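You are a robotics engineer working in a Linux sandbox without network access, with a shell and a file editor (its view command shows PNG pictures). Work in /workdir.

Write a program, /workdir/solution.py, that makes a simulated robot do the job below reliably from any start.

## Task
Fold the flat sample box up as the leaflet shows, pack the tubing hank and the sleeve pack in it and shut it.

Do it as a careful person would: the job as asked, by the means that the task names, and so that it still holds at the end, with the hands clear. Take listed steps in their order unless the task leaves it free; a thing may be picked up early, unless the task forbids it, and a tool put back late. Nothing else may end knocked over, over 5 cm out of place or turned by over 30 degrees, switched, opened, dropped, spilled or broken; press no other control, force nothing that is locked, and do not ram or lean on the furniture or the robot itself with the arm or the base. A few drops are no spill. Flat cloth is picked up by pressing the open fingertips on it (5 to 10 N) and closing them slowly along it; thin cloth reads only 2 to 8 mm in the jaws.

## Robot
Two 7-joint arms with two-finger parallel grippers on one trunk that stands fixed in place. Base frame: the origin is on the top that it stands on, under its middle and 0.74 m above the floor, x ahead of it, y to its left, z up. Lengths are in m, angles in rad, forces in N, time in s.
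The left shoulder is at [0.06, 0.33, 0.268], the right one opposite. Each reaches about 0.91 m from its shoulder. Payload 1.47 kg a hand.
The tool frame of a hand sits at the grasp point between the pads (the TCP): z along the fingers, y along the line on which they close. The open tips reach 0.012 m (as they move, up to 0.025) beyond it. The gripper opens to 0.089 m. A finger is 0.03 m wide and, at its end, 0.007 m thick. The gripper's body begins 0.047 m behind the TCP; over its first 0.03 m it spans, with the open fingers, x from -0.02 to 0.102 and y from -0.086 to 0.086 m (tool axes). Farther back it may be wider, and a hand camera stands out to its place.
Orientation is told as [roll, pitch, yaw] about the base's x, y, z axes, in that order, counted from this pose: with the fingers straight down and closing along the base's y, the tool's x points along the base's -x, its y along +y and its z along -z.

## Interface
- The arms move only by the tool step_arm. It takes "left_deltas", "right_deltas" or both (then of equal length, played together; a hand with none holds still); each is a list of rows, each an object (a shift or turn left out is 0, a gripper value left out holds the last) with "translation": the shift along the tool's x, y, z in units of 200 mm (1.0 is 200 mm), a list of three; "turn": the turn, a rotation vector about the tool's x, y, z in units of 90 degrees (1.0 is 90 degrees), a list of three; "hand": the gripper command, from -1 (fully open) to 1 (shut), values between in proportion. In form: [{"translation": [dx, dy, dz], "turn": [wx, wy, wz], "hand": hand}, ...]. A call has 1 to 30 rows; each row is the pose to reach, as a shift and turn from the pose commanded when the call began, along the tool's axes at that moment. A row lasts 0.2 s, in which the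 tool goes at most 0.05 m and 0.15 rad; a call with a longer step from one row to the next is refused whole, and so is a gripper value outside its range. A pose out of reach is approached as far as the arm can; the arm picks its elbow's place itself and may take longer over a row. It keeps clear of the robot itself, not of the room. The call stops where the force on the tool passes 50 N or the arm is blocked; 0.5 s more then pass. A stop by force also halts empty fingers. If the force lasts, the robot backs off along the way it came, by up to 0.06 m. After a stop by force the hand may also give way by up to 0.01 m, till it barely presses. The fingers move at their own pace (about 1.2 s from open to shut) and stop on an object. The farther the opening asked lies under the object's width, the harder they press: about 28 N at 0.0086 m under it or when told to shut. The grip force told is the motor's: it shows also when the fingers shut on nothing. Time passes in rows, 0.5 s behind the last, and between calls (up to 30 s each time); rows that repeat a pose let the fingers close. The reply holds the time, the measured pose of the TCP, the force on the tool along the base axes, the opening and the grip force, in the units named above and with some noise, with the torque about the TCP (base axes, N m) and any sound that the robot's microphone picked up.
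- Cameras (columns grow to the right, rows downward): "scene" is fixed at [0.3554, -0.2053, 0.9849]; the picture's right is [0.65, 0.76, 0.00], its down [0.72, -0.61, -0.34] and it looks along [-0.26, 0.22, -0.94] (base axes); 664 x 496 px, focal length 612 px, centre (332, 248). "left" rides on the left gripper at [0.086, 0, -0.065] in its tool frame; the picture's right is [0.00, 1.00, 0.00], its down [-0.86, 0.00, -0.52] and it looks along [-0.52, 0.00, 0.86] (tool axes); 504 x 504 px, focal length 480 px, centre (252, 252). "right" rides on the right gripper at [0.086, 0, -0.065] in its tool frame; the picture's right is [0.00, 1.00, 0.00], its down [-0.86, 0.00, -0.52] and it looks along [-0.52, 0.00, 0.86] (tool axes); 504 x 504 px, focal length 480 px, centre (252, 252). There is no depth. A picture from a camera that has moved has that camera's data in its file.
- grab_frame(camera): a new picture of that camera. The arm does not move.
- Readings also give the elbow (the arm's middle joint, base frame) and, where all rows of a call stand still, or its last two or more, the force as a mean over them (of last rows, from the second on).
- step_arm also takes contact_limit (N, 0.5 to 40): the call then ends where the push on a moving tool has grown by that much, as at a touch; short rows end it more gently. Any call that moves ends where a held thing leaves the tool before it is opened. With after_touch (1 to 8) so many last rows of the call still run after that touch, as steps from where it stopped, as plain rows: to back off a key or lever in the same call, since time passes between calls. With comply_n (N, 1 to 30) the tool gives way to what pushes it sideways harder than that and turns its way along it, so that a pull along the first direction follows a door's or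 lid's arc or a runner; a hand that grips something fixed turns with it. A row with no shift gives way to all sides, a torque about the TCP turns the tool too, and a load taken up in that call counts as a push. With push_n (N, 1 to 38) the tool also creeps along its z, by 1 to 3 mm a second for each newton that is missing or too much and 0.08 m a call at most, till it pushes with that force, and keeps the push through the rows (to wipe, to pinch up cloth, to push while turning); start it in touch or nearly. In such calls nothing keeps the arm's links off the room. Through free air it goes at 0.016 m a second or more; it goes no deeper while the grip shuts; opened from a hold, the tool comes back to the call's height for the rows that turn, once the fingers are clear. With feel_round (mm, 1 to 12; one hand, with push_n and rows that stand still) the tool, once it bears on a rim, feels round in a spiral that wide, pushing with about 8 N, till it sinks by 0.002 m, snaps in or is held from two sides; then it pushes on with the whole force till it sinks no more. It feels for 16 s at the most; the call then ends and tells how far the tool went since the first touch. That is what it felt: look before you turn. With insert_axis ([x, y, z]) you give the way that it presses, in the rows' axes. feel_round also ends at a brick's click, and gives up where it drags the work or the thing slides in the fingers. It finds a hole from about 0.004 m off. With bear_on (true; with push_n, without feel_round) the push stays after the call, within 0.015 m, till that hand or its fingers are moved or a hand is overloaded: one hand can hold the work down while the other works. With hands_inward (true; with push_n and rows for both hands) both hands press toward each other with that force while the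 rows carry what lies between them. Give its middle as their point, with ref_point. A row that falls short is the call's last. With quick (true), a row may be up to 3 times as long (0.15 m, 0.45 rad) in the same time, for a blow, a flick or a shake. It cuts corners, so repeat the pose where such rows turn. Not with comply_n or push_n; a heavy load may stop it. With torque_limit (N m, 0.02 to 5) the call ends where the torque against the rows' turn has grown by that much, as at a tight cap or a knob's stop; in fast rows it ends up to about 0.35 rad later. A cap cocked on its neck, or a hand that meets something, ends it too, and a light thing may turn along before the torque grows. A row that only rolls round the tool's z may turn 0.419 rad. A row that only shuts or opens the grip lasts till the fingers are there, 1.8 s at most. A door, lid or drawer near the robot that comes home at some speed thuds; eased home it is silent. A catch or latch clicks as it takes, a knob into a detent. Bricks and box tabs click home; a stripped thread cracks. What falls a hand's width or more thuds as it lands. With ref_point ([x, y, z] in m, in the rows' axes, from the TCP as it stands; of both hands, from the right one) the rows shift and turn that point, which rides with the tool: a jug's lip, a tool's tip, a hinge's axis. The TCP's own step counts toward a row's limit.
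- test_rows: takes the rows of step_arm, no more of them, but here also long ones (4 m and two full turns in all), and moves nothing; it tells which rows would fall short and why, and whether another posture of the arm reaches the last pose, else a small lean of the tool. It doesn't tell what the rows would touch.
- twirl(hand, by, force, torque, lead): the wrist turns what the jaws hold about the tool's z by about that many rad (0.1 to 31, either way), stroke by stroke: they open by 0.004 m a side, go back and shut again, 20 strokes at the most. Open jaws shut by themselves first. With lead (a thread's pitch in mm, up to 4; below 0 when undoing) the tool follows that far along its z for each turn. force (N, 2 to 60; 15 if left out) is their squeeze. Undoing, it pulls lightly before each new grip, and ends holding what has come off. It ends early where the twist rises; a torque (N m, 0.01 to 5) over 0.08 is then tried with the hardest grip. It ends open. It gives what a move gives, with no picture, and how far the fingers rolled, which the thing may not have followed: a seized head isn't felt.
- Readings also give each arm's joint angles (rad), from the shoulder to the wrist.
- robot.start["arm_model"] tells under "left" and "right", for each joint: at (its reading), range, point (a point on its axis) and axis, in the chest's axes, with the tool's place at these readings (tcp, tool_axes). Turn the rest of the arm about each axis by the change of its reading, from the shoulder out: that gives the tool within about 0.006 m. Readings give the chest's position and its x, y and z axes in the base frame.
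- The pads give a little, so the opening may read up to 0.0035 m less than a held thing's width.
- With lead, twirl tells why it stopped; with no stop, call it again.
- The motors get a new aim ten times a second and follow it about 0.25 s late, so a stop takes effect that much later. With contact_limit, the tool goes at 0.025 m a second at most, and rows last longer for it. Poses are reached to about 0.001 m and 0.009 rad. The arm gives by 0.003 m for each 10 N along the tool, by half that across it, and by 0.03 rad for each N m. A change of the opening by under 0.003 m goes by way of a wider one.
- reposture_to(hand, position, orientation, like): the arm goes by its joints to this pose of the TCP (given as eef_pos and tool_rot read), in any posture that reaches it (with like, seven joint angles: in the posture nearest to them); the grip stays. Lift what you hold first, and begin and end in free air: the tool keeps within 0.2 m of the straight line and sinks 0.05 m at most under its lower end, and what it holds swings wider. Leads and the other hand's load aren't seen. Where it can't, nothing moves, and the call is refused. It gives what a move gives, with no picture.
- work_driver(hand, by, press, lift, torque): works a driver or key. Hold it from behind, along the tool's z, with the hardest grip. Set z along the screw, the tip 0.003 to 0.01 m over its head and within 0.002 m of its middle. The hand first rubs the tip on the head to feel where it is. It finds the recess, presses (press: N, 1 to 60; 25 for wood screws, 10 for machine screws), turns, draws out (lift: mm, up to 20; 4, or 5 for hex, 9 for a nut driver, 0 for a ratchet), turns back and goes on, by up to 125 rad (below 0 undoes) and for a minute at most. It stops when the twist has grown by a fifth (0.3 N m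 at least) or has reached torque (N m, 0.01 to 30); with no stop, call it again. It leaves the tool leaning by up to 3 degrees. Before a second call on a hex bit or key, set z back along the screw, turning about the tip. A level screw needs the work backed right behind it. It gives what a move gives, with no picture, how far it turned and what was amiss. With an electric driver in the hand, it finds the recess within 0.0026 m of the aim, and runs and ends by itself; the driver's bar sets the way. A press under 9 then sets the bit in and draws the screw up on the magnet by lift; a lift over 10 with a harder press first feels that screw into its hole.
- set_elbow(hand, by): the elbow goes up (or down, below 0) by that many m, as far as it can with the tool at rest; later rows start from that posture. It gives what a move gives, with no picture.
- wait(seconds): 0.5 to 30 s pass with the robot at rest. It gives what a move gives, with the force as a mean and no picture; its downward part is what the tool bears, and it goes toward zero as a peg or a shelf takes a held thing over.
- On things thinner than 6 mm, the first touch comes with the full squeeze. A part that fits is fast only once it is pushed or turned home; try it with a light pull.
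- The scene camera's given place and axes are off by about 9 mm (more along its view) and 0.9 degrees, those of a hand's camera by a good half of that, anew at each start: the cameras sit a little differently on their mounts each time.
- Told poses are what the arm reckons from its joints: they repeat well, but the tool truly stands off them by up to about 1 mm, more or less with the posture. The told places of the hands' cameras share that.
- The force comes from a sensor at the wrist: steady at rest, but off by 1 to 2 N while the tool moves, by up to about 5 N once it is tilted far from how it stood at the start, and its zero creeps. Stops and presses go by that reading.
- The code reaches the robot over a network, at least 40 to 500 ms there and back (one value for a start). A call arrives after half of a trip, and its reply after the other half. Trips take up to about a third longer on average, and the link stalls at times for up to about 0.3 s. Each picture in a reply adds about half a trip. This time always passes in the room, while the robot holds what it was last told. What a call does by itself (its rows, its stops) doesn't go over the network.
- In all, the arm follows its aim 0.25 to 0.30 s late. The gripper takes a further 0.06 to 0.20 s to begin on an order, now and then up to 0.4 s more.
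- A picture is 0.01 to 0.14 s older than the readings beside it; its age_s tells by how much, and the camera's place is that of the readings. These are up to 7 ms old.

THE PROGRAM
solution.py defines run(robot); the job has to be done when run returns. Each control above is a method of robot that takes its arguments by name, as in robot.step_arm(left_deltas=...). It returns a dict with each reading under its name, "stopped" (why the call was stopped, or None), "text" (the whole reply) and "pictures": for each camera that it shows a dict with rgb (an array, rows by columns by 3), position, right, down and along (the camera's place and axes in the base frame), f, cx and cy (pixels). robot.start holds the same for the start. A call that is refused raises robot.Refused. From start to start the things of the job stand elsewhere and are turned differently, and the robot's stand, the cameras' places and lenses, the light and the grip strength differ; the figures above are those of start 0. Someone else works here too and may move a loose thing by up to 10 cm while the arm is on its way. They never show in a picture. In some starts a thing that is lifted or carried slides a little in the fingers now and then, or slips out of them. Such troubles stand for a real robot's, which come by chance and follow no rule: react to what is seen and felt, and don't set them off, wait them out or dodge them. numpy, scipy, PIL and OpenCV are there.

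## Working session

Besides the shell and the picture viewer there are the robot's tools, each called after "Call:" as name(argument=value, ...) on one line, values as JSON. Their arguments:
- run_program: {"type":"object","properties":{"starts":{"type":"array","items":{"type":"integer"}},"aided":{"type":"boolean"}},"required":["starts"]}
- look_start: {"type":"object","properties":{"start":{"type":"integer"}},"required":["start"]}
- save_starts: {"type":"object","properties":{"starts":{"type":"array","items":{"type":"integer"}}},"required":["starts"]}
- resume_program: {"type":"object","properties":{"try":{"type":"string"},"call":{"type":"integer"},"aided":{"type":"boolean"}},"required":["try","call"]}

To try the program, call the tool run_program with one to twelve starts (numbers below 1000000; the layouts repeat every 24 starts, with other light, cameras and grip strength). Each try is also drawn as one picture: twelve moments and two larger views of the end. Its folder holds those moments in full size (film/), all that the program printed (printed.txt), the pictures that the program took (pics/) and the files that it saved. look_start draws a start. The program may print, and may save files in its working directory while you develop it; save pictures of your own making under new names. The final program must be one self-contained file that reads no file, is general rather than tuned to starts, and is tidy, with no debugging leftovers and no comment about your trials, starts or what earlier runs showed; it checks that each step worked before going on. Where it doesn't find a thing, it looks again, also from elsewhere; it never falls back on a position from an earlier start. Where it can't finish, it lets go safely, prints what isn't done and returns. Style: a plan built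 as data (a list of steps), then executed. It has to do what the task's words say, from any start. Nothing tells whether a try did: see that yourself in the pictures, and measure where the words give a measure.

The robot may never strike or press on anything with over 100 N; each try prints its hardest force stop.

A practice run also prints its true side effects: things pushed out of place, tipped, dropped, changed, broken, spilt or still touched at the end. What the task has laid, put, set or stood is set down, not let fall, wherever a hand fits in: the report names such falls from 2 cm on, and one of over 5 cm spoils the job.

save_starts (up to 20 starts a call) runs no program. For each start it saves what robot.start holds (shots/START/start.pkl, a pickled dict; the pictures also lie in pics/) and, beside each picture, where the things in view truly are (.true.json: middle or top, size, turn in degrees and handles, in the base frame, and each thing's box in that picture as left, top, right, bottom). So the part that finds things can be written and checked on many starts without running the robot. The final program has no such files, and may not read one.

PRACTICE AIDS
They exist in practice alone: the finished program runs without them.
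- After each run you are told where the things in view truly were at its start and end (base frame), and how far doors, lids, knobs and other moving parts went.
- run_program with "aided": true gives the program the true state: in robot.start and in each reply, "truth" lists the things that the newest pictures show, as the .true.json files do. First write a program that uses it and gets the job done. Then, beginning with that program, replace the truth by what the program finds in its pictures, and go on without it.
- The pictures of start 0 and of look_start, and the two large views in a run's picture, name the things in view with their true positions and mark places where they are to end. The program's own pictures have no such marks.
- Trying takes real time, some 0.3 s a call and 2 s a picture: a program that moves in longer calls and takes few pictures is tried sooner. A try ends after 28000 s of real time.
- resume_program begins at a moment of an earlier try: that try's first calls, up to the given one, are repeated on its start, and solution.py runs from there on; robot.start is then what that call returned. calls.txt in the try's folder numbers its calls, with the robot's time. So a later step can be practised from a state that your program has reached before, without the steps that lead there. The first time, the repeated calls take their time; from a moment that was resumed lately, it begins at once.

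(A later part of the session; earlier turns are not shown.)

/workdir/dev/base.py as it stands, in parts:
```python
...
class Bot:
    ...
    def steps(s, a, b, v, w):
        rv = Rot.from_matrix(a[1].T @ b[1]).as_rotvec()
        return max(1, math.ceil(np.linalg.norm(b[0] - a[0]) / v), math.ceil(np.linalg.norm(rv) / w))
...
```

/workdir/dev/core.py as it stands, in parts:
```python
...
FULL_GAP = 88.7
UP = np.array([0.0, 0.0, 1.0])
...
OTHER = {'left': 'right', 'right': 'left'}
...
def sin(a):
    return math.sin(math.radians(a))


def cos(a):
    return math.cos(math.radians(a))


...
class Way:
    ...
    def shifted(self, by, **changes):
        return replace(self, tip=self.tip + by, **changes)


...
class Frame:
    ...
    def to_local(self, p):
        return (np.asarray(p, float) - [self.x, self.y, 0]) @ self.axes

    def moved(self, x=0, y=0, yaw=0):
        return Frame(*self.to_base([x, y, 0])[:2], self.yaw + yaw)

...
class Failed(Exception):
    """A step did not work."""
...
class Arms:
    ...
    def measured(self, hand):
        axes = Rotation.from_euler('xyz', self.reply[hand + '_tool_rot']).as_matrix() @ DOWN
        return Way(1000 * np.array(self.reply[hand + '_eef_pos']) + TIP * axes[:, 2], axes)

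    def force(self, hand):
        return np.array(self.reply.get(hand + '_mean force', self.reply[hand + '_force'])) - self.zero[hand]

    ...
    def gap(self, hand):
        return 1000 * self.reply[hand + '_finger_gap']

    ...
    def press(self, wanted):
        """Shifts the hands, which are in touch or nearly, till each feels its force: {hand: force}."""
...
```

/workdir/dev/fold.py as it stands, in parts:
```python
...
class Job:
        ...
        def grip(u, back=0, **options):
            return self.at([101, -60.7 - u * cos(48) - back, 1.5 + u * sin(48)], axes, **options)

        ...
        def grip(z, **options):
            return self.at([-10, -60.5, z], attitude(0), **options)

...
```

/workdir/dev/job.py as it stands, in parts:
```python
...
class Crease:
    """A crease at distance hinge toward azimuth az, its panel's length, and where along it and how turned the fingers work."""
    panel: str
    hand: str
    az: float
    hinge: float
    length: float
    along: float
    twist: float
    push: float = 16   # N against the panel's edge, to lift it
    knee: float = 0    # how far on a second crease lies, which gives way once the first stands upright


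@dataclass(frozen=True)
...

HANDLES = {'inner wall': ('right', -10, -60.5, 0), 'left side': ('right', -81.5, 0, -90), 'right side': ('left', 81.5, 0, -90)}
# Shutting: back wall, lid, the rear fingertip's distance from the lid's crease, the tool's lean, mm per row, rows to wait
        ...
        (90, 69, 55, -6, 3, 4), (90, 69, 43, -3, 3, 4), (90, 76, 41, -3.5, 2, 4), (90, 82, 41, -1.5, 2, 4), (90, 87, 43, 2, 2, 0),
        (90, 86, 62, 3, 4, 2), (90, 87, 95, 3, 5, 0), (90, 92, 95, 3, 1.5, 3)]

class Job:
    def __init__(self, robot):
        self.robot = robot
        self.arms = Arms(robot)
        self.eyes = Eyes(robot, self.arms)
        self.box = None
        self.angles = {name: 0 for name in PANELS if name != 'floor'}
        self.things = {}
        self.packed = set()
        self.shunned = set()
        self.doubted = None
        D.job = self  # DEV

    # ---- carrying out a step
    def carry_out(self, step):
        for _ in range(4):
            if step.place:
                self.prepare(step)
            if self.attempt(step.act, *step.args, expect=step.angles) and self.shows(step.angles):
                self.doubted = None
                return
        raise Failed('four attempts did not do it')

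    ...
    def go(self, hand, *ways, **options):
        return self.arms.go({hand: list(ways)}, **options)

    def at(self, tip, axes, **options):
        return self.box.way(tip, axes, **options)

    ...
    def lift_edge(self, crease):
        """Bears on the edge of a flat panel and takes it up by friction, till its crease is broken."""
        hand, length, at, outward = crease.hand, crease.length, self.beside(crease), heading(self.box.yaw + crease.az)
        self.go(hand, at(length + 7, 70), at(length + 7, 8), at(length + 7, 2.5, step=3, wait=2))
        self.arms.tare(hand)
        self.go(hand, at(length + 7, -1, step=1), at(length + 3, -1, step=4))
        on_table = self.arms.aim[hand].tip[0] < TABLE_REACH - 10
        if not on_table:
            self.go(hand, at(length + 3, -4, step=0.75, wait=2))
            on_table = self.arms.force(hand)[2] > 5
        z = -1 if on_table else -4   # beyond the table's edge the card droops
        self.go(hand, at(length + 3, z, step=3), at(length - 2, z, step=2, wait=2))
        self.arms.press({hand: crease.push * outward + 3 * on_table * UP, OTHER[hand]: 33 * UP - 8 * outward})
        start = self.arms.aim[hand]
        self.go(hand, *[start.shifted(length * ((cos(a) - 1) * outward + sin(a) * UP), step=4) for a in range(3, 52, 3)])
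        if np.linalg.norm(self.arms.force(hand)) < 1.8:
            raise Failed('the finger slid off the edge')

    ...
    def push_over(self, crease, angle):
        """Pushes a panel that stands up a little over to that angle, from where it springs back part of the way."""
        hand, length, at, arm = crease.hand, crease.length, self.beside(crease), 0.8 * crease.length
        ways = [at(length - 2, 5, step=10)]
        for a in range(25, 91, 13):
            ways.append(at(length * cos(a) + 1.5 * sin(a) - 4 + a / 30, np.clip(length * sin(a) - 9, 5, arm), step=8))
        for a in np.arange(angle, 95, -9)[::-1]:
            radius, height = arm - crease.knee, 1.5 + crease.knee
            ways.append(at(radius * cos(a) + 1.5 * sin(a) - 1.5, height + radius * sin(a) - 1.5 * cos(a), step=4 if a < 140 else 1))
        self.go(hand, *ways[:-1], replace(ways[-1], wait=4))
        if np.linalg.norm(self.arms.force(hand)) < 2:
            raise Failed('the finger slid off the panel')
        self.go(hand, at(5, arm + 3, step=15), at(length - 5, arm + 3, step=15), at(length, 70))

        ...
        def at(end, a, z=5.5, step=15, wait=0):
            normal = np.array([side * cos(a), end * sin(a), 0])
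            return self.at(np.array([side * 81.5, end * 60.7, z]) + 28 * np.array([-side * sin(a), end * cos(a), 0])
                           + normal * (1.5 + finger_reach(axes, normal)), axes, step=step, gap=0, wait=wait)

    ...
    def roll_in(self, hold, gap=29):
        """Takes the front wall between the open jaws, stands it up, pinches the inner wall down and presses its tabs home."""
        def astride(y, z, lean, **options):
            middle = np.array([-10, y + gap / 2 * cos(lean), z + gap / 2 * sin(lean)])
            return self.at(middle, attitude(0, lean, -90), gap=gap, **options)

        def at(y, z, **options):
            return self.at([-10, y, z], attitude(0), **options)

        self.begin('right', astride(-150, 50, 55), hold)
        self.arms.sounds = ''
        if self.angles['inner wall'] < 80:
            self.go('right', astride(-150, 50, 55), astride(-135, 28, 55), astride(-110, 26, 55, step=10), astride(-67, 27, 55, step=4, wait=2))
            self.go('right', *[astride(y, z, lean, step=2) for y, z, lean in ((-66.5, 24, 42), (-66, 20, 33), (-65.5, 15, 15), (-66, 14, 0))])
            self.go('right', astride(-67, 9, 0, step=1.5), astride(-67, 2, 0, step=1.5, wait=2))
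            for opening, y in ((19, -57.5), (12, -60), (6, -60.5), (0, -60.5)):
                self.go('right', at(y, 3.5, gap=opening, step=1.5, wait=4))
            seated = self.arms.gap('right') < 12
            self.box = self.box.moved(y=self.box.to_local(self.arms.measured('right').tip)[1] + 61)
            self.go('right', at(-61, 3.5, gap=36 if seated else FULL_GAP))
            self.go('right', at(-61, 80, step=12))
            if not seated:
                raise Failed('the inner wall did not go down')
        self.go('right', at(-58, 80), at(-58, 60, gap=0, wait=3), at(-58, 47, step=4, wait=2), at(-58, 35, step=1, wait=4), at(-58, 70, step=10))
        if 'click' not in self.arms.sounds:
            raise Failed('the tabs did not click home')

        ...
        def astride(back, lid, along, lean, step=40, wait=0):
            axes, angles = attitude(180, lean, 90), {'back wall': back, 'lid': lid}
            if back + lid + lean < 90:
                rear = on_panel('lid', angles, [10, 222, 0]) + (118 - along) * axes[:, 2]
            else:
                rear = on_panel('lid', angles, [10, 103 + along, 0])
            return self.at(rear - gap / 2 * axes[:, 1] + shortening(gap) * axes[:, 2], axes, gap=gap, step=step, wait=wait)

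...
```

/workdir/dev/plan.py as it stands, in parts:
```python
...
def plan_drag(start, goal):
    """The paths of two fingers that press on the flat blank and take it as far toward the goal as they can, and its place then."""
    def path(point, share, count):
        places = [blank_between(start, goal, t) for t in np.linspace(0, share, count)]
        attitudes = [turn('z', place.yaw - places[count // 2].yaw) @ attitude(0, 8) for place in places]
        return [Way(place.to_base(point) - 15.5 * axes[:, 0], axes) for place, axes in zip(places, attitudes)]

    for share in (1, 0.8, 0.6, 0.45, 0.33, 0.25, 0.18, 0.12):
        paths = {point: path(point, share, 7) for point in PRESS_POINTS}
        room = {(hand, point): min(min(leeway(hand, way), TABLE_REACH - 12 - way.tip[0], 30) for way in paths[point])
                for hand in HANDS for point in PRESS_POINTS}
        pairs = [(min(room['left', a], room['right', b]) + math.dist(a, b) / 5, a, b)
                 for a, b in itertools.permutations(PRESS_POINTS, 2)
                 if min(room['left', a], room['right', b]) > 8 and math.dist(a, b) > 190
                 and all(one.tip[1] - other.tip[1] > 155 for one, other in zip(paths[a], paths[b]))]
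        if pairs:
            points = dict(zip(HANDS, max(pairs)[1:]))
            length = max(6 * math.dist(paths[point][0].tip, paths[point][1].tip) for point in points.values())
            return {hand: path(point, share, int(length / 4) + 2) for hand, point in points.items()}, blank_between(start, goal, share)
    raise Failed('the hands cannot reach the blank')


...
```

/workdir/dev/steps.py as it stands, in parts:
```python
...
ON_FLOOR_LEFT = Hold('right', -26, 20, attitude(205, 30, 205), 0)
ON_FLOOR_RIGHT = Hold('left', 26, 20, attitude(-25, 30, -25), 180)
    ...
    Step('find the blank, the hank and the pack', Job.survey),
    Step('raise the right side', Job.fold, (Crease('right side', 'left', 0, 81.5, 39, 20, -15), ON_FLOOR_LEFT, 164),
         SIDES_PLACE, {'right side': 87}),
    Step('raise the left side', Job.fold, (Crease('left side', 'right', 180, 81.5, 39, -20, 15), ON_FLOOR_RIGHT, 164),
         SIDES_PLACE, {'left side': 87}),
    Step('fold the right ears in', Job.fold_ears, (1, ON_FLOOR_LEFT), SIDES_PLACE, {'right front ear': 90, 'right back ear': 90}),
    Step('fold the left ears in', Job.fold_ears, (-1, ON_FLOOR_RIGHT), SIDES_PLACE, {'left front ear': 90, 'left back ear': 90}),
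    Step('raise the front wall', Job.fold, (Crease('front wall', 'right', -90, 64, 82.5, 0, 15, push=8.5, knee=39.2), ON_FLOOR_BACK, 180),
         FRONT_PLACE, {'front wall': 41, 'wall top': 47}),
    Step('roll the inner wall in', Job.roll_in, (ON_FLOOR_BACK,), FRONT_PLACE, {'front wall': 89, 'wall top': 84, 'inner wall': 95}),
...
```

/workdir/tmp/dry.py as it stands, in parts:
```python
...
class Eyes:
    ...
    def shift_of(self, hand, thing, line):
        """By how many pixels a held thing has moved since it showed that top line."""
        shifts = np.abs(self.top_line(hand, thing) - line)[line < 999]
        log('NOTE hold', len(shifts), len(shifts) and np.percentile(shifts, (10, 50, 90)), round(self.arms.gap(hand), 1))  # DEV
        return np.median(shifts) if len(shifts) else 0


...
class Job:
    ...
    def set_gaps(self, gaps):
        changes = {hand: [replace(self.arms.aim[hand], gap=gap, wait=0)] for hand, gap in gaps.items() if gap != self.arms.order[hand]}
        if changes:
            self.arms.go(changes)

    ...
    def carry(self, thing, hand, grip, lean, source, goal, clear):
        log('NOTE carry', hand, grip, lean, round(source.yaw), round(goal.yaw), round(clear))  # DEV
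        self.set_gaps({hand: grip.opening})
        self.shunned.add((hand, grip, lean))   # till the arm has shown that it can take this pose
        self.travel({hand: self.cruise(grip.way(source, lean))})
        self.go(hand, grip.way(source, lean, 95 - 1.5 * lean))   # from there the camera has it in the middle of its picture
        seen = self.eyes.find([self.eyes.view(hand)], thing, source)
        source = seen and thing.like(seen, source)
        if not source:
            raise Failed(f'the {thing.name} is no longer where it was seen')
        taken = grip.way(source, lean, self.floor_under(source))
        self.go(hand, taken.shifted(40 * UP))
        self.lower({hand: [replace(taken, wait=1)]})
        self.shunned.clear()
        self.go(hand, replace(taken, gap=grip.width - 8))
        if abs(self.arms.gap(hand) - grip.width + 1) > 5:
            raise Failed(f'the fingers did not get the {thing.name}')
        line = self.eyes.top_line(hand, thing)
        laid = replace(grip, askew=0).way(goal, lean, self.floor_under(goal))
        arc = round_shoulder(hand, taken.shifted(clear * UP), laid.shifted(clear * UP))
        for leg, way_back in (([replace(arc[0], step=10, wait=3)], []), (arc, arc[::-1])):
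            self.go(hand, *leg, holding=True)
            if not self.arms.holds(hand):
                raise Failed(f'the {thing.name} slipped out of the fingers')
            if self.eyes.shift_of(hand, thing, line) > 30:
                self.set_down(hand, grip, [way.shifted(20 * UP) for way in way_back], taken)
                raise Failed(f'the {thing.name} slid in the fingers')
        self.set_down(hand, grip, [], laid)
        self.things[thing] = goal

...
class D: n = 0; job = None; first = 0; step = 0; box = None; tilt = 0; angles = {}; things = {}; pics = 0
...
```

```bash
cd /workdir && cat dev/eyes.py; cat dev/mk.sh dev/sum.sh
```

```text
# ---------------------------------------------------------------- seeing

TINTS = {   # of the logarithms of red, green and blue as against the table's: about 1 on that kind of thing
    'card': lambda red, green, blue: (red - blue - 0.2 * np.maximum(blue, -0.45)) / 0.33,
    HANK: lambda red, green, blue: (green - red / 2 - blue / 2) / 0.45,
    PACK: lambda red, green, blue: (0.2 * red - 1.4 * green + 1.2 * blue) / 0.7}
CELL, PLAN_CORNER, PLAN_SIZE = 3, np.array([-240, -576]), (288, 384)   # the table from above: mm a cell, origin, cells


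def paint(size, polygons):
    mask = np.zeros(size[::-1], np.uint8)
    for corners in polygons:
        cv2.fillConvexPoly(mask, cv2.convexHull(np.int32(np.clip(corners, -9999, 9999) * 8)), 1, shift=3)
    return mask


def sample(image, pixels):
    pixels = np.float32(pixels).reshape(len(pixels), -1, 2)
    return cv2.remap(image, pixels, None, cv2.INTER_LINEAR)


def filled(kind, cells):
    """Closes the gaps that glare, print, ties and a hole leave in a thing."""
    return cells if kind == 'card' else cv2.morphologyEx(cells, cv2.MORPH_CLOSE, cv2.getStructuringElement(cv2.MORPH_ELLIPSE, (19, 19)))


def border(mask):
    return cv2.dilate(np.uint8(mask), np.ones((5, 5))) - mask


def ring(x, y, radius, foot, top):
    return prism([(x + radius * cos(a), y + radius * sin(a)) for a in range(0, 360, 30)], foot, top)


class View:
    """A picture from a hand's camera. The mount tells how that sits off its told place, in mm and mrad."""

    def __init__(self, hand, picture, mount, balls):
        self.hand, self.mount = hand, mount
        self.told = 1000 * np.array(picture['position']), np.array([picture[key] for key in ('right', 'down', 'along')]).T
        self.focal, self.centre = picture['f'], np.array([picture['cx'], picture['cy']]) - 0.5
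        self.logs = np.log(cv2.GaussianBlur(np.float32(picture['rgb']), (0, 0), 0.7) + 8)
        self.size = self.logs.shape[1::-1]
        self.table = None
        hidden = paint(self.size, [self.project(ring(x, y, radius + 4, foot, min(top, self.told[0][2] - 60)))
                                   for x, y, radius, foot, top in COLUMNS])
        for place, radius in zip(*balls):
            depth = (place - self.told[0]) @ self.told[1][:, 2]
            if depth > radius + 20:
                cv2.circle(hidden, self.project(place).astype(int).tolist(), int(self.focal * (radius + 2) / depth), 1, -1)
        self.free = np.float32(1 - hidden)

    def camera(self, mount=None):
        (eye, axes), mount = self.told, self.mount if mount is None else mount
        return eye + axes @ mount[:3], axes @ cv2.Rodrigues(mount[3:] / 1000)[0]

    def project(self, points, mount=None):
        eye, axes = self.camera(mount)
        local = (points - eye) @ axes
        return self.focal * local[..., :2] / np.maximum(local[..., 2:], 5) + self.centre

    def colours(self, region):
        return self.logs[paint(self.size, [self.project(region)]) * self.free > 0]

    def tint(self, kind):
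        return np.float32(TINTS[kind](*cv2.split(self.logs - self.table)))

    def from_above(self, kind):
        """For each cell of the table: 1 where the camera sees that kind of thing before it, -1 where not, 0 where it can't tell."""
        cells = np.dstack(np.meshgrid(*map(np.arange, PLAN_SIZE))) * CELL + PLAN_CORNER
        tint = self.tint(kind)
        vote = np.clip(4 * tint - 2, -1, 1) * self.free * (kind != 'card' or tint < 3)
        return filled(kind, sample(np.float32(vote), self.project(np.dstack([cells, 0 * cells[..., 0]]))))

    def shadow(self, kind, solids):
        """The cells of the table that these solids cover from the camera."""
        eye = self.camera()[0]
        cast = [eye[:2] + (corners - eye)[:, :2] * eye[2] / np.maximum(eye[2] - corners[:, 2:], 20) for corners in solids]
        return filled(kind, paint(PLAN_SIZE, [(corners - PLAN_CORNER) / CELL for corners in cast]))

    def silhouette(self, kind, solids):
        """Points along the solids' outline, as weights of their corners, and the outward directions there."""
        corners = self.project(np.concatenate(solids))
        weights, normals, first = [], [], 0
        for solid in solids:
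            hull = first + cv2.convexHull(np.float32(corners[first:first + len(solid)]), returnPoints=False)[:, 0]
            first += len(solid)
            for a, b in zip(hull, np.roll(hull, -1)):
                along = corners[b] - corners[a]
                count = min(round(np.hypot(*along) / 6), 60)
                for k in range(count):
                    weights.append(np.zeros(len(corners)))
                    weights[-1][[a, b]] = count - k - 0.5, k + 0.5
                    normals.append(along[::-1] * (1, -1) / np.hypot(*along))
        weights = np.reshape(weights, (-1, len(corners)))
        weights, normals = weights / weights.sum(1, keepdims=True), np.reshape(normals, (-1, 2))
        if not len(weights):
            return weights, normals
        points = weights @ np.concatenate(solids)
        across = self.project(points)[:, None] + normals[:, None] * np.array([-5, 2.5, 5, 8])[:, None]
        covered = np.float32(paint(self.size, [self.project(solid) for solid in solids]))
        outer = (sample(covered, across[:, 1:]).max(1) < 0.5) & (sample(self.free, across).min(1) > 0.99)
        outer &= kind == 'card' or points[:, 2] > kind.plain_from
        return weights[outer], normals[outer]

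    def edges(self, kind, pixels, normals, reach):
        """How far along each normal that kind of thing's colour ends, or nan."""
        steps = np.arange(-reach - 3, reach + 3.1, 0.5)
        across = pixels[:, None] + normals[:, None] * steps[:, None]
        tint = np.clip(sample(self.tint(kind), across), -0.5, 2)
        free = sample(self.free, across) > 0.99
        is_edge = (tint[:, :-12] > 0.55) & (tint[:, 12:] < np.maximum(0.7, tint[:, :-12] - 0.8)) & free[:, :-12] & free[:, 12:]
        fall = (tint[:, 4:-8] - tint[:, 8:-4]) * is_edge
        best = (fall / (1 + (steps[6:-6] / reach) ** 2)).argmax(1)
        return np.where(fall[np.arange(len(fall)), best] > 0.25, steps[6 + best], np.nan)


def solids_at(kind, place, angles):
    parts = [on_panel(name, angles, corners) for name, corners in PANEL_SOLIDS] if kind == 'card' else kind.solids
    return [place.to_base(corners) for corners in parts]


def search(views, kind, guess, angles, turns, reach=500):
    """The place at which the model covers most of its colour and least else."""
    spectra = [np.fft.rfft2(view.from_above(kind)) for view in views]
    shifts = [CELL * np.fft.fftfreq(count, 1 / count) for count in PLAN_SIZE]
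    xs, ys = np.meshgrid(guess.x + shifts[0], guess.y + shifts[1])
    away = np.hypot(xs - guess.x, ys - guess.y)
    cost = away / 30 + 1e6 * ((away > reach) | (np.abs(xs - 200) > 270) | (np.abs(ys) > 450))
    best = []
    for yaw in turns:
        solids = solids_at(kind, guess.moved(yaw=yaw), angles)
        shapes = [np.float32(shadow) - border(shadow) for shadow in (view.shadow(kind, solids) for view in views)]
        scores = np.fft.irfft2(sum(spectrum * np.fft.rfft2(shape).conj() for shape, spectrum in zip(shapes, spectra))) - cost
        cell = scores.argmax()
        best.append((scores.flat[cell] - abs(yaw) / 30, xs.flat[cell], ys.flat[cell], wrap(guess.yaw + yaw)))
    return Frame(*max(best)[1:])


def refine(views, kind, place, angles, creases=(), mounts=None, reaches=(14, 8, 5, 3, 3)):
    """Fits the place, these creases and these mounts to the outlines. Also tells what share of the outlines then fits."""
    hands = list(mounts or ())
    prior = np.array([place.x, place.y, place.yaw, 0, *[angles[name] for name in creases], *np.zeros(6 * len(hands))], float)
    doubt = np.array([30, 30, 10, 0.5, *[6] * len(creases), *[3, 3, 3, 6, 6, 6] * len(hands)])
    values = prior.copy()

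    def solids(values):
        return solids_at(kind, Frame(*values[:3]), {**angles, **dict(zip(creases, values[4:]))})

    def pixels(values, marks):
        corners, mounted = np.concatenate(solids(values)), dict(zip(hands, values[4 + len(creases):].reshape(-1, 6)))
        return [view.project(weights @ corners, mounted.get(view.hand)) + values[3] * normals for view, weights, normals in marks]

    share = 0
    for reach in reaches:
        marks = [mark for view in views if len((mark := (view, *view.silhouette(kind, solids(values))))[1])]
        if sum(len(mark[1]) for mark in marks) < 12:
            break
        now = pixels(values, marks)
        miss = np.concatenate([view.edges(kind, at, normals, reach) for (view, _, normals), at in zip(marks, now)])
        normals, now, share = np.concatenate([mark[2] for mark in marks]), np.concatenate(now), np.mean(np.abs(miss) <= 2)
        slopes = np.transpose([((np.concatenate(pixels(values + step, marks)) - now) * normals).sum(1) * 10
                               for step in np.eye(len(values)) / 10])[~np.isnan(miss)]
        miss, change = miss[~np.isnan(miss)], np.zeros(len(values))
        for scale in np.geomspace(reach, max(1, reach / 4), 5):
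            weighted = slopes.T / 4 / (1 + ((miss - slopes @ change) / scale) ** 2) ** 2
            change = np.linalg.solve(weighted @ slopes + np.diag(doubt ** -2), weighted @ miss + (prior - values) / doubt ** 2)
        values += change
        for hand, mount in zip(hands, values[4 + len(creases):].reshape(-1, 6)):
            mounts[hand][:] = mount
        refine.last = values, miss - slopes @ change  # DEV
    return Frame(*values[:3]), {**angles, **dict(zip(creases, values[4:]))}, share


def bend_to_fit(views, place, angles):
    """Tries other angles for each crease in turn and keeps those that explain the pictures clearly better. Also gives the score."""
    votes = [view.from_above('card') for view in views]

    def score(tried):
        solids = solids_at('card', place, tried)
        return (sum((vote * view.shadow('card', solids)).sum() for view, vote in zip(views, votes))
                - sum(30 + abs(tried[name] - angle) / 2 for name, angle in angles.items() if tried[name] != angle))

    best = angles
    for _ in range(2):
        before = best
        for name in angles:
            best = max([best, *[{**best, name: angle} for angle in (angles[name], *range(-40 * ('ear' in name), 101, 10))]], key=score)
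        if best == before:
            break
    return score(best), best


class Eyes:
    """Finds the box and the things by fitting their outlines to the pictures of the hands' cameras."""

    def __init__(self, robot, arms):
        self.robot, self.arms = robot, arms
        self.mounts = {hand: np.zeros(6) for hand in HANDS}
        self.table = {}

    def view(self, hand):
        picture = self.robot.grab_frame(camera=hand)['pictures'][hand]
        balls = [hand_balls(self.arms.measured(each), self.arms.gap(each)) for each in HANDS]
        view = View(hand, picture, self.mounts[hand], [np.concatenate(part) for part in zip(*balls)])
        if hand not in self.table:   # a camera's first picture is of the mostly bare table before its shoulder
            side = np.sign(SHOULDER[hand][1])
            self.table[hand] = np.median(view.colours(prism(list(itertools.product((130, 295), (side * 170, side * 390))), 0, 0)), 0)
        view.table = self.table[hand]
        return view

    def calibrate(self, views):
        """The flat blank's place, or None. Views from all round it also tell how the cameras sit on the hands."""
        for mount in self.mounts.values():
            mount[:] = 0
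        place = search(views, 'card', Frame(200, 0, 0), {}, range(-180, 180, 5))
        place, _, share = refine(views, 'card', place, {}, mounts=self.mounts, reaches=(20, 14, 8, 5, 3, 3, 3))
        log('NOTE calib', round(share, 2), self.mounts)  # DEV
        return place if share > 0.7 else None

    def follow(self, views, box, angles, expect):
        """The box's place and angles, or None. It was last seen as box and angles tell, and should since have changed by expect."""
        fits = []
        for guess in [{**angles, **expect}] + [angles] * bool(expect):
            place, _, share = refine(views, 'card', box, guess)
            if share < 0.8:
                place = refine(views, 'card', search(views, 'card', box, guess, range(-60, 61, 4)), guess)[0]
            score, bent = bend_to_fit(views, place, guess)
            fits.append((score - 40 * len(fits), *refine(views, 'card', place, bent, list(bent), reaches=(8, 5, 3, 3))))
            if fits[-1][3] > 0.93 and bent == guess:
                break
        _, place, angles, share = max(fits, key=lambda fit: fit[0])
        self.share = share  # DEV
        return (place, angles) if share > 0.6 else None

    def confirms(self, view, box, angles):
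        """Whether the box's outline, as far as it is in the picture, is where it should be."""
        place, _, share = refine([view], 'card', box, angles)
        self.wrong = round(share, 2), round(math.hypot(place.x - box.x, place.y - box.y), 1), round(place.yaw - box.yaw, 1)  # DEV
        return len(view.silhouette('card', solids_at('card', box, angles))[1]) < 25 or (share > 0.35 and place.near(box, 7, 3))

    def find(self, views, thing, last=None):
        """The thing's place, or None unless a picture shows its colour over most of its shape and hardly any around it."""
        def shows(view):
            vote, inside = view.from_above(thing), view.shadow(thing, solids_at(thing, place, {})) > 0
            around = border(border(inside) | inside) > 0
            self.stats.append((round(vote[inside].mean(), 2), round((vote[around] > 0).mean(), 2)))  # DEV
            return vote[inside].mean() > 0.4 and (vote[around] > 0).mean() < 0.1

        place = Frame(last.x, last.y, 0) if last else Frame(200, 0, 0)
        self.stats = []  # DEV
        for reach in (140 if last else 500, 40):
            place = search(views, thing, place, {}, range(0, 180, 10) if thing.alike == 180 else [0], reach)
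        views = [view for view in views if shows(view)]
        return refine(views, thing, place, {})[0] if views else None

    def top_line(self, hand, thing):
        """For each column of the hand's picture, the row in which a held thing begins."""
        coloured = cv2.erode(np.uint8(self.view(hand).tint(thing) > 0.5), np.ones((5, 5)))[150:]
        return np.where(coloured.any(0), coloured.argmax(0), 999)

    def shift_of(self, hand, thing, line):
        """By how many pixels a held thing has moved since it showed that top line."""
        shifts = np.abs(self.top_line(hand, thing) - line)[line < 999]
        log('NOTE hold', len(shifts), len(shifts) and np.percentile(shifts, (10, 50, 90)), round(self.arms.gap(hand), 1))  # DEV
        return np.median(shifts) if len(shifts) else 0
#!/bin/bash
# EYES=stub mk.sh [run call] ; EXTRA=file appended
cd /workdir
{ cat dev/core.py dev/model.py dev/plan.py dev/${EYES:-eyes}.py dev/job.py dev/steps.py dev/dbg.py $EXTRA
if [ -n "$1" ]; then echo "RESUME = $(grep "^($2, " $(find runs/$1* -name state.txt) | tail -1)"; fi
} > ${OUT:-solution.py}
python3 -m py_compile ${OUT:-solution.py}; date
#!/bin/bash
# sum.sh [run] : one line of events per start
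python3 - "$@" <<'P'
import sys,glob,re,os
n=sys.argv[1] if len(sys.argv)>1 else sorted(os.listdir('/workdir/runs'))[-1][:3]
for d in sorted(glob.glob(f'/workdir/runs/{n}_*')):
    last={}; L=open(d+'/log.txt').read().split('\n'); out=[]; no=''
    for l in L:
        m=re.match(r'#(\d+)',l); no=m.group(0) if m else no
        if l.startswith('ACT'): out.append('|'+''.join(w[:2] for w in re.split('[ _]',l[4:]))[:8]+no)
        elif ' SEE ' in l:
            kv=dict(re.findall(r'([A-Z]+)=(-?\d+)',l)); ch={k:v for k,v in kv.items() if abs(int(v)-int(last.get(k,0)))>2}; last.update(ch)
            b=re.search(r'box=\[ *(\S+) +(\S+?) *\] (\S+) t(\S+)',l); off=b and max(abs(float(x)) for x in b.groups())>1.6
            out.append(''.join(f'{k}{v}' for k,v in ch.items())+(f'({float(b[1]):.0f},{float(b[2]):.0f},{float(b[3]):.0f}'+(f',t{b[4]})' if float(b[4]) else ')') if off else ''))
        elif re.search('thud|crack|out of reach|passed its|blocked|NOTE (?!carry|hold|refused|calib)',l): out.append(no+' '+re.search('(heard|out of reach|passed its|blocked|NOTE).{0,100}|$',l)[0])
    print(d[-11:],' '.join(o for o in out if o),'| refused',sum('NOTE refused' in l for l in L),'END',re.findall(r'#\d+ (\d+s)','\n'.join(L))[-1:],open(d+'/printed.txt').read()[-40:].strip())
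P
date
```

```bash
cd /workdir && cat dev/dbg.py; ls runs | tail -20; nproc; free -g
```

```text
# ---- DEV
import pickle, traceback
np.set_printoptions(precision=1, suppress=True)
LOG = open('log.txt', 'w')
def log(*a):
    print(*a, file=LOG, flush=True)
    if a[0] == 'ACT': keep()
SHORT = {'right side': 'RS', 'left side': 'LS', 'right front ear': 'RFE', 'left front ear': 'LFE', 'right back ear': 'RBE', 'left back ear': 'LBE',
         'front wall': 'FW', 'wall top': 'WT', 'inner wall': 'IW', 'back wall': 'BW', 'lid': 'LID', 'flap': 'FLAP', 'right wing': 'RW', 'left wing': 'LW'}
STATE = open('state.txt', 'w'); VIEWS = open('views.txt', 'w')
class D: n = 0; job = None; first = 0; step = 0; box = None; tilt = 0; angles = {}; things = {}; pics = 0
def DBG(arms, hands, q=False):
    f = D.job.box or Frame(); r = arms.reply
    s = f"#{D.n} {r['time']:.0f}s"
    for h in hands:
        m = arms.measured(h)
        s += f" | {h[0]} {f.to_local(m.tip)} e{(m.tip - arms.aim[h].tip) @ f.axes} F{arms.force(h) @ f.axes} g{arms.gap(h):.1f}"
        if abs(r[h + "_joint angles"][0]) > 2.4 or r[h + "_joint angles"][5] < 0: s += ' q' + str(np.round(np.degrees(r[h + '_joint angles'])).astype(int))
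    extra = [l[:230] for l in r['text'].split('\n') if not l.startswith(('left_', 'right_', 'chest', 'time', 'stops so', 'left joints', 'right joints'))]
    log(s.replace('  ', ' ').replace('  ', ' ').replace('[ ', '['), *extra)
def tup(f): return f and (float(f.x), float(f.y), float(f.yaw))
def keep():
    j = D.job
    print(repr((D.n, D.step, tup(j.box), {k: float(v) for k, v in j.angles.items()}, {t.name: tup(f) for t, f in j.things.items()}, [t.name for t in j.packed],
                {h: (np.array(v).tolist(), np.array(j.eyes.table.get(h, 0)).tolist()) for h, v in getattr(j.eyes, 'mounts', {}).items()})), file=STATE, flush=True)
def note_truth(truth):
    for t in truth:
        n = t['name'].replace('flat sample box ', '').replace('lid flap', 'flap').replace('lid wing', 'wing')
        if n in SHORT: D.angles[n] = t['now']
        if n == 'flat sample box': D.box = Frame(1000 * t['centre'][0], 1000 * t['centre'][1], t['yaw']); D.tilt = t['tilt']
        if n in ('tubing hank', 'sleeve pack'): D.things[n] = (*[round(1000 * v) for v in t['centre']], t['yaw'], t['tilt'])
def true_state(box):
    if D.box is None: return ''
    return ' '.join(f'{SHORT[k]}={v:.0f}' for k, v in sorted(D.angles.items()) if abs(v) > 1) + f' box={box.to_local([D.box.x, D.box.y, 0])[:2]} {wrap(D.box.yaw - box.yaw):.1f} t{D.tilt}'
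def shoot(robot, arms, hand): return robot.grab_frame(camera=hand)
class Counting:
    def __init__(self, robot): self._r = robot; self.start = robot.start; self.Refused = robot.Refused
    def __getattr__(self, name):
        def call(**k):
            D.n += 1; r = getattr(self._r, name)(**k)
            if name == 'grab_frame':
                note_truth(r.get('truth', [])); a = D.job.arms; j = D.job; D.pics += 1
                print(repr(dict(n=D.n, pic=D.pics, hand=k['camera'], step=D.step, by=[f.name for f in traceback.extract_stack()][-6:-1], box=tup(D.box), tilt=D.tilt, angles=D.angles, things=D.things,
                                belief=(tup(j.box), {k: round(float(v), 1) for k, v in j.angles.items()}),
                                hands={h: (a.measured(h).tip.round(2).tolist(), a.measured(h).axes.round(5).tolist(), round(a.gap(h), 1)) for h in HANDS})), file=VIEWS, flush=True)
            return r
        return call
_run, _Job = run, Job
if hasattr(Eyes, 'top_line'):
    _follow, _find, _confirms = Eyes.follow, Eyes.find, Eyes.confirms
    def follow(self, views, box, angles, expect):
        r = _follow(self, views, box, angles, expect)
        if not r: log(f'#{D.n} NOTE not seen', round(self.share, 2)); return r
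        est = ' '.join(f'{SHORT[k]}={v:.0f}' for k, v in sorted(r[1].items()) if abs(v) > 5)
        if D.box: log(f'#{D.n} SEE', true_state(box)); log('   EST', est.lower(), f'err {r[0].to_local([D.box.x, D.box.y, 0])[:2]} {wrap(D.box.yaw - r[0].yaw):.1f} share {self.share:.2f}')
        else: log(f'#{D.n} SEE', est, f'box={box.to_local([r[0].x, r[0].y, 0])[:2]} {wrap(r[0].yaw - box.yaw):.1f} t0'); log(f'   EST share {self.share:.2f}')
        return r
    def find(self, views, thing, last=None):
        r = _find(self, views, thing, last)
        if traceback.extract_stack()[-2].name != 'note_things' or (r and (not last or not r.near(last, 8))): log('   FIND', thing.name, r and np.array(tup(r)), D.things.get(thing.name), self.stats if not r else '')
        return r
    def confirms(self, *a):
        r = _confirms(self, *a)
        if not r or self.wrong[0] < 0.6: log('   CONFIRM', r, *self.wrong)
        return r
    Eyes.follow, Eyes.find, Eyes.confirms = follow, find, confirms
RESUME = None
def run(robot):
    global Job
    note_truth(robot.start.get('truth', []))
    robot = Counting(robot)
    if RESUME:
        D.n, D.first, box, angles, things, packed, mounts = RESUME; robot.start = robot.wait(seconds=0.5); by = {t.name: t for t in THINGS}
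        job = _Job(robot); job.box = Frame(*box); job.angles = angles; job.things = {by[k]: Frame(*v) for k, v in things.items()}; job.packed = {by[k] for k in packed}
        if mounts: job.eyes.mounts = {h: np.array(v[0]) for h, v in mounts.items()}; job.eyes.table = {h: np.float32(v[1]) for h, v in mounts.items()}
        init = _Job.__init__; _Job.__init__ = lambda self, r: (self.__dict__.update(job.__dict__), setattr(D, 'job', self), None)[-1]
    try: _run(robot); robot.wait(seconds=20)
    except Exception as e: log('NOTE CRASH', repr(e)[:100], [(f.name, f.lineno) for f in traceback.extract_tb(e.__traceback__)][1:][-4:])
MODELS = {'left': {'point': [[0.06, 0.33, 0.0], [0.06, 0.33, 0.0], [0.0168, 0.3661, 0.2876], [0.0567, 0.3335, 0.2977], [0.3275, 0.1122, 0.2663], [0.3275, 0.1122, 0.2663], [0.3863, 0.064, 0.1693]], 'axis': [[0.0, 0.0, -1.0], [0.6409, 0.7676, 0.0], [0.1476, -0.1232, -0.9814], [0.6327, 0.7744, -0.0021], [-0.7366, 0.6027, 0.307], [0.6331, 0.774, -0.0004], [-0.0002, 0.0007, 1.0]], 'at': [0.69569, -0.19338, -0.01082, 2.07624, -0.00175, 1.25821, -2.45585]}, 'right': {'point': [[0.06, -0.33, 0.0], [0.06, -0.33, 0.0], [0.0391, -0.2806, 0.2881], [0.0887, -0.2966, 0.2944], [0.4092, -0.4172, 0.2166], [0.4092, -0.4172, 0.2166], [0.4795, -0.4465, 0.1196]], 'axis': [[0.0, 0.0, 1.0], [0.9209, 0.3897, 0.0], [-0.0713, 0.1684, 0.9831], [0.3194, 0.9376, -0.1375], [0.8338, -0.347, -0.4293], [0.384, 0.9233, -0.0006], [0.0009, -0.001, -1.0]], 'at': [-1.17042, -0.18396, 0.8505, 2.14117, 0.15219, 1.12574, 2.74924]}}
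075_start9
076_start10
076_start17
076_start20
076_start5
076_start7
077_start10
077_start17
077_start20
077_start3
077_start5
077_start7
078_start1
078_start10
078_start13
078_start17
078_start22
078_start3
078_start5
078_start7
2
               total        used        free      shared  buff/cache   available
Mem:               3           0           3           0           0           3
Swap:              0           0           0
```

```bash
cd /workdir && cp -r dev dev_078 && python3 - <<'P'
import re
def sub(f,a,b,n=1):
    s=open(f).read(); assert s.count(a)>=1,(f,a); 
    if n: assert s.count(a)==n,(f,a,s.count(a))
    open(f,'w').write(s.replace(a,b))
J='dev/job.py'
sub(J,"""    push: float = 16   # N against the panel's edge, to lift it
    knee: float = 0    # how far on a second crease lies, which gives way once the first stands upright
""","""    knee: float = 0   # how far on a second crease lies, which gives way once the first stands upright
    dwell: int = 4    # rows for which it is held folded over, to set it
""")
sub(J,"""HANDLES = {'inner wall': (""","""HANDLES = {'front wall': (""")
sub(J,"(90, 92, 95, 3, 1.5, 3)]","(90, 91, 95, 3, 1.5, 3)]")
sub(J,"""        self.doubted = None
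        D.job = self  # DEV""","""        self.doubted = None
        self.failures = 0
        D.job = self  # DEV""")
sub(J,"""        for _ in range(4):
            if step.place:""","""        for self.failures in range(4):
            if step.place:""")
sub(J,"""        self.arms.press({hand: crease.push * outward + 3 * on_table * UP, OTHER[hand]: 33 * UP - 8 * outward})
        start = self.arms.aim[hand]
        self.go(hand, *[start.shifted(length * ((cos(a) - 1) * outward + sin(a) * UP), step=4) for a in range(3, 52, 3)])
""","""        self.arms.press({hand: 16 * outward + 3 * on_table * UP, OTHER[hand]: 33 * UP - 8 * outward})
        start = self.arms.aim[hand]
        surplus = self.arms.force(hand) @ outward - 9.5 - 1.5 * self.failures if crease.knee else 0   # it would buckle the knee
        self.go(hand, *[start.shifted((length * (cos(a) - 1) + max(0, surplus) / 2.3 * min(1, (a - 3) / 6)) * outward + length * sin(a) * UP,
                                      step=4) for a in range(3, 52, 3)])
""")
sub(J,"replace(ways[-1], wait=4))","replace(ways[-1], wait=crease.dwell))")
sub(J,"""        self.arms.sounds = ''
        if self.angles['inner wall'] < 80:""","""        if self.angles['front wall'] < 75:
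            self.arms.sounds = ''""")
sub(J,"""            self.go('right', astride(-67, 9, 0, step=1.5), astride(-67, 2, 0, step=1.5, wait=2))
            for opening, y in ((19, -57.5), (12, -60), (6, -60.5), (0, -60.5)):
                self.go('right', at(y, 3.5, gap=opening, step=1.5, wait=4))
            seated = self.arms.gap('right') < 12
""","""            if self.arms.gap('right') < gap + 3.5:   # else the inner wall has caught on the ears and props the jaws open
                self.go('right', astride(-67, 9, 0, step=1.5), astride(-67, 2, 0, step=1.5, wait=2))
                for opening, y in ((19, -57.5), (12, -60), (6, -60.5), (0, -60.5)):
                    self.go('right', at(y, 3.5, gap=opening, step=1.5, wait=4))
            seated = self.arms.gap('right') < 12
""")
S='dev/steps.py'
sub(S,"20, -15), ON_FLOOR_LEFT, 164)","20, -15, dwell=60), ON_FLOOR_LEFT, 167)")
sub(S,"-20, 15), ON_FLOOR_RIGHT, 164)","-20, 15, dwell=60), ON_FLOOR_RIGHT, 167)")
sub(S,"push=8.5, knee=39.2","knee=39.2")
sub(S,"{'front wall': 41, 'wall top': 47}","{'front wall': 52, 'wall top': 38}")
sub(S,"{'right side': 87}","{'right side': 89}")
sub(S,"{'left side': 87}","{'left side': 89}")
sub('dev/plan.py',"int(length / 4) + 2","int(length / 3) + 2")
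sub('dev/eyes.py',"return np.median(shifts) if len(shifts) else 0","return np.percentile(shifts, 90) if len(shifts) else 0")
P
grep -n "seated" -B12 -A8 dev/job.py | sed -n 1,60p
```

```text
348-        def at(y, z, **options):
349-            return self.at([-10, y, z], attitude(0), **options)
350-
351-        self.begin('right', astride(-150, 50, 55), hold)
352-        if self.angles['front wall'] < 75:
353-            self.arms.sounds = ''
354-            self.go('right', astride(-150, 50, 55), astride(-135, 28, 55), astride(-110, 26, 55, step=10), astride(-67, 27, 55, step=4, wait=2))
355-            self.go('right', *[astride(y, z, lean, step=2) for y, z, lean in ((-66.5, 24, 42), (-66, 20, 33), (-65.5, 15, 15), (-66, 14, 0))])
356-            if self.arms.gap('right') < gap + 3.5:   # else the inner wall has caught on the ears and props the jaws open
357-                self.go('right', astride(-67, 9, 0, step=1.5), astride(-67, 2, 0, step=1.5, wait=2))
358-                for opening, y in ((19, -57.5), (12, -60), (6, -60.5), (0, -60.5)):
359-                    self.go('right', at(y, 3.5, gap=opening, step=1.5, wait=4))
360:            seated = self.arms.gap('right') < 12
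361-            self.box = self.box.moved(y=self.box.to_local(self.arms.measured('right').tip)[1] + 61)
362:            self.go('right', at(-61, 3.5, gap=36 if seated else FULL_GAP))
363-            self.go('right', at(-61, 80, step=12))
364:            if not seated:
365-                raise Failed('the inner wall did not go down')
366-        self.go('right', at(-58, 80), at(-58, 60, gap=0, wait=3), at(-58, 47, step=4, wait=2), at(-58, 35, step=1, wait=4), at(-58, 70, step=10))
367-        if 'click' not in self.arms.sounds:
368-            raise Failed('the tabs did not click home')
369-
370-    def lift_lid(self, hold):
371-        """Pinches the standing flap and lifts the lid by it, so that a finger fits behind the lid afterwards."""
372-        def on_flap(back, up=9, pull=0, **options):
```

```bash
cd /workdir && grep -n "roll_in" -A16 runs/078_start17/log.txt | cut -c1-200 | head -42
```

```text
281:ACT roll_in 
282-#289 539s | r [-47.3 -116.4 265.9] e[0.2 0. 0. ] F[0.2 0. -0. ] g29.2 | l [107.7 83.3 265.8] e[-0.3 -0.2 -0.4] F[0.1 0.2 0.4] g0.0
283-#290 543s | r [-10.1 -142. 149.5] e[0. 0. 0.] F[-0.3 0.3 0.6] g29.2
284-#291 545s | l [4.1 26.1 149.9] e[0. 0. 0.] F[-0.2 0.1 0.2] g0.0
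285-#293 547s | l [6. 25.9 56. ] e[1. -0.1 -0.2] F[-0.1 0.1 0.3] g0.0
286-#294 550s | l [5.6 25.8 15. ] e[0.6 -0.2 -0.2] F[-0.1 -0. 0.2] g0.0
287-#295 551s | l [5.8 25.8 10.5] e[0.8 -0.2 2.3] F[0.2 2.4 8.3] g0.0
288-#296 554s | l [5.8 25.7 10.3] e[-1.1 -2.7 10.1] F[-1.7 6.5 28. ] g0.0
289-#297 555s | l [5.7 25.7 10.3] e[-0.6 -2.9 11.5] F[0.4 5.2 30.1] g0.0
290-#299 560s | r [-9.2 -59.3 40.1] e[0.8 -0.6 1.2] F[-0. -3.1 2. ] g29.2
291-#300 564s | r [-8.6 -52. 21.1] e[1.4 -0.5 7.1] F[-4.6 -4.3 16.5] g34.8
292-#301 566s | r [-8.3 -51. 11.9] e[1.7 1.5 9.9] F[-8.3 -1.2 25.4] g39.6
293-#302 568s | r [-8.1 -52. 11.8] e[1.9 5.5 8.3] F[-7.2 8.4 22.2] g40.0
294-#303 570s | r [-7.9 -52.6 11.8] e[2.1 7.4 8.3] F[-6.8 11.7 21.5] g40.0
295-#304 572s | r [-7.9 -52.7 11.8] e[2.1 7.8 8.3] F[-7.1 11.7 21.7] g39.6
296-#305 574s | r [-7.7 -52.9 11.8] e[2.3 7.6 8.3] F[-5.6 11.6 20.8] g39.6
297-#306 575s | r [-9.9 -60. 4.1] e[0.1 1. 0.6] F[0. 0.2 0.1] g88.8
--
299:NOTE roll_in the inner wall did not go down
300-#308 580s | l [9.6 29. 149.8] e[1.1 -0.5 -0.1] F[-0. 0. 0.3] g0.0 q[132 -51 -53 153 117 -42 40] | r [-13.1 -73. 150.3] e[-0.2 0.3 0.4] F[-0.2 -0.1 0.2] g88.8
301-#309 582s | r [-47.1 -124.6 265.8] e[0. 0. 0.] F[0.1 -0.6 0. ] g88.8
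302-#310 586s | l [107.9 74.7 265.4] e[0. 0. 0.] F[-0.2 0. 0.2] g0.0
303-#311 588s | l [108.1 75.3 265.9] e[0.2 0.5 0.5] F[0.2 0.2 0.2] g88.4
304-#313 SEE FW=52 IW=32 LBE=90 LFE=89 LS=86 RBE=89 RFE=89 RS=86 WT=58 box=[  0.7 -10.6] 0.2 t0
305-   EST fw=51 iw=95 lbe=93 lfe=92 ls=89 rbe=93 rfe=90 rs=85 wt=82 err [-0.1 -0.1] -0.3 share 0.93
306:ACT roll_in 
307-#314 594s | r [-48.7 -113.7 265.5] e[0.1 0.1 -0.3] F[-0.1 -0.2 0.3] g28.9 | l [108. 84.9 265.8] e[0.3 0.5 0.4] F[0.3 0.2 0.2] g0.0
308-#315 598s | r [-9.8 -142.4 140.2] e[0. 0. 0.] F[0. -0.6 0.3] g28.9
309-#316 599s | l [4.8 26.2 140.4] e[0. 0. 0.] F[0.2 0.3 -0.3] g0.0
310-#318 601s | l [4.1 26.1 55.4] e[-0.9 0.1 -0.8] F[0. 0.1 0.2] g0.0 q[133 -30 -65 169 67 -19 90]
311-#319 604s | l [4.6 25.9 14.9] e[-0.4 -0.1 -0.3] F[0. -0.1 0.1] g0.0 q[153 -41 -92 170 47 -34 98]
312-#320 605s | l [4.5 25.8 10.4] e[-0.5 -0.2 2.2] F[0.9 2.5 10.1] g0.0 q[154 -42 -95 170 46 -35 98]
313-#321 607s | l [4.5 25.8 10.1] e[-1.9 -0.8 8.2] F[0.1 5.2 27.1] g0.0 q[155 -43 -95 170 45 -36 98]
314-#322 609s | l [4.5 25.7 10. ] e[-2.4 -0.3 9.5] F[-0.5 8.3 35.4] g0.0 q[154 -43 -95 170 45 -36 98]
315-#324 616s | r [-9.5 -56. 41.8] e[0.5 2. 6.8] F[-8.9 0.5 23.8] g0.0
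316-#325 618s | r [-10.3 -56.3 70.7] e[-0.3 1.7 0.7] F[0.3 0.1 0.1] g0.0
317:NOTE roll_in the tabs did not click home
318-#326 620s | l [6.5 33.4 139.8] e[0.4 -0.7 -0.2] F[0.1 -0.5 -0.1] g0.0 q[132 -47 -54 154 116 -38 42] | r [-12.2 -64.5 140.1] e[-0.2 0.6 0.1] F[-0.3 0.3 0.1] g0.0
319-#327 624s | r [-49.4 -113.3 266.2] e[0. 0. 0.] F[-0.1 0.2 0.7] g0.0
320-#328 627s | l [107.5 84.6 265.5] e[0. 0. 0.] F[0. 0.1 0. ] g0.0
321-#329 629s | l [107.5 84.6 265.5] e[-0. -0.1 -0. ] F[0.1 0.1 0.1] g88.8 | r [-49.5 -114.3 265.8] e[-0.1 -1.1 -0.4] F[-0.4 -0. 0.4] g88.8
322-#331 SEE FW=52 IW=32 LBE=90 LFE=90 LS=86 RBE=89 RFE=89 RS=86 WT=58 box=[ 0.  -1.5] -0.3 t0
```

```bash
cd /workdir && cat > tmp/sub.py <<'P'
def sub(f,a,b,n=1):
    s=open(f).read(); assert s.count(a)>=1,(f,a)
    if n: assert s.count(a)==n,(f,a,s.count(a))
    open(f,'w').write(s.replace(a,b))
J,S,E,PL,C,M='dev/job.py','dev/steps.py','dev/eyes.py','dev/plan.py','dev/core.py','dev/model.py'
P
python3 - <<'P'
exec(open('tmp/sub.py').read())
sub(J,"""            seated = self.arms.gap('right') < 12
            self.box = self.box.moved(y=self.box.to_local(self.arms.measured('right').tip)[1] + 61)
            self.go('right', at(-61, 3.5, gap=36 if seated else FULL_GAP))
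            self.go('right', at(-61, 80, step=12))
            if not seated:
                raise Failed('the inner wall did not go down')
""","""            if self.arms.gap('right') > 12:
                self.set_gaps({'right': FULL_GAP})
                raise Failed('the inner wall did not go down')
            self.box = self.box.moved(y=self.box.to_local(self.arms.measured('right').tip)[1] + 61)
            self.go('right', at(-61, 3.5, gap=36))
            self.go('right', at(-61, 80, step=12))
""")
sub(J,"""        if abs(self.arms.gap(hand) - grip.width + 1) > 5:
""","""        width = self.arms.gap(hand)
        if abs(width - grip.width + 1) > 5:
""")
sub(J,"if self.eyes.shift_of(hand, thing, line) > 30:","if self.eyes.shift_of(hand, thing, line) > 30 or self.arms.gap(hand) < width - 2:")
P
grep -h "NOTE hold" runs/078_*/log.txt | tr '\n' ';' | cut -c1-1500; OUT=tmp/dry.py bash dev/mk.sh; python3 dev/fake.py 3 17 2>&1 | tail -5; bash dev/mk.sh
```

```text
NOTE hold 436 [0. 0. 1.] 69.9;NOTE hold 436 [0. 1. 3.] 69.9;NOTE hold 382 [0. 0. 1.] 69.9;NOTE hold 382 [0. 0. 1.] 69.9;NOTE hold 312 [0. 1. 2.] 20.8;NOTE hold 312 [0. 1. 2.] 20.8;NOTE hold 380 [0. 0. 1.] 69.9;NOTE hold 380 [0. 0. 1.] 69.9;NOTE hold 361 [0. 0. 1.] 70.1;NOTE hold 361 [0. 1. 3.] 70.1;NOTE hold 298 [0. 0. 1.] 21.7;NOTE hold 298 [0. 1. 2.] 21.7;NOTE hold 364 [0. 1. 1.] 70.1;NOTE hold 364 [0. 1. 2.] 70.1;NOTE hold 219 [0. 1. 1.] 40.0;NOTE hold 219 [0. 0. 1.] 40.0;NOTE hold 401 [0. 1. 2.] 70.1;NOTE hold 401 [0. 1. 4.] 70.1;NOTE hold 305 [ 4.  12.  65.6] 17.0;NOTE hold 305 [ 4.  12.  65.6] 17.0;NOTE hold 281 [0. 1. 4.] 20.8;NOTE hold 281 [0. 2. 6.] 20.5;NOTE hold 420 [0.  1.  2.1] 70.1;NOTE hold 420 [1. 2. 2.] 70.1;NOTE hold 353 [0. 0. 1.] 70.0;NOTE hold 353 [0. 0. 2.] 70.0;NOTE hold 342 [0. 0. 1.]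 69.9;NOTE hold 342 [0. 0. 1.] 69.9;NOTE hold 288 [ 3.  14.  58.3] 17.2;NOTE hold 288 [ 5. 16. 43.] 17.2;NOTE hold 355 [0. 1. 1.] 69.9;NOTE hold 355 [0. 1. 1.] 69.9;NOTE hold 390 [0. 0. 1.] 70.0;NOTE hold 390 [0. 1. 2.] 70.0;NOTE hold 293 [ 3.  7. 50.] 18.0;NOTE hold 293 [ 5.2  8.  49.8] 18.0;NOTE hold 377 [0. 1. 1.] 70.0;NOTE hold 377 [0. 0. 1.] 70.0;
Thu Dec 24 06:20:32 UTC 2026
The box is folded, packed and shut.
  fold_ears                    leeway 1 right [155. -75.   6.] hands 17 leaflet 55
  fold right wing              leeway 15 left [182. 112.  35.] hands 23 leaflet 16
  shut_lid                     leeway 58 left [218. -96.  54.] hands 9 leaflet 24
  sim 752 pics 92 cpu 2
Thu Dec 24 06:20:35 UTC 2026
```

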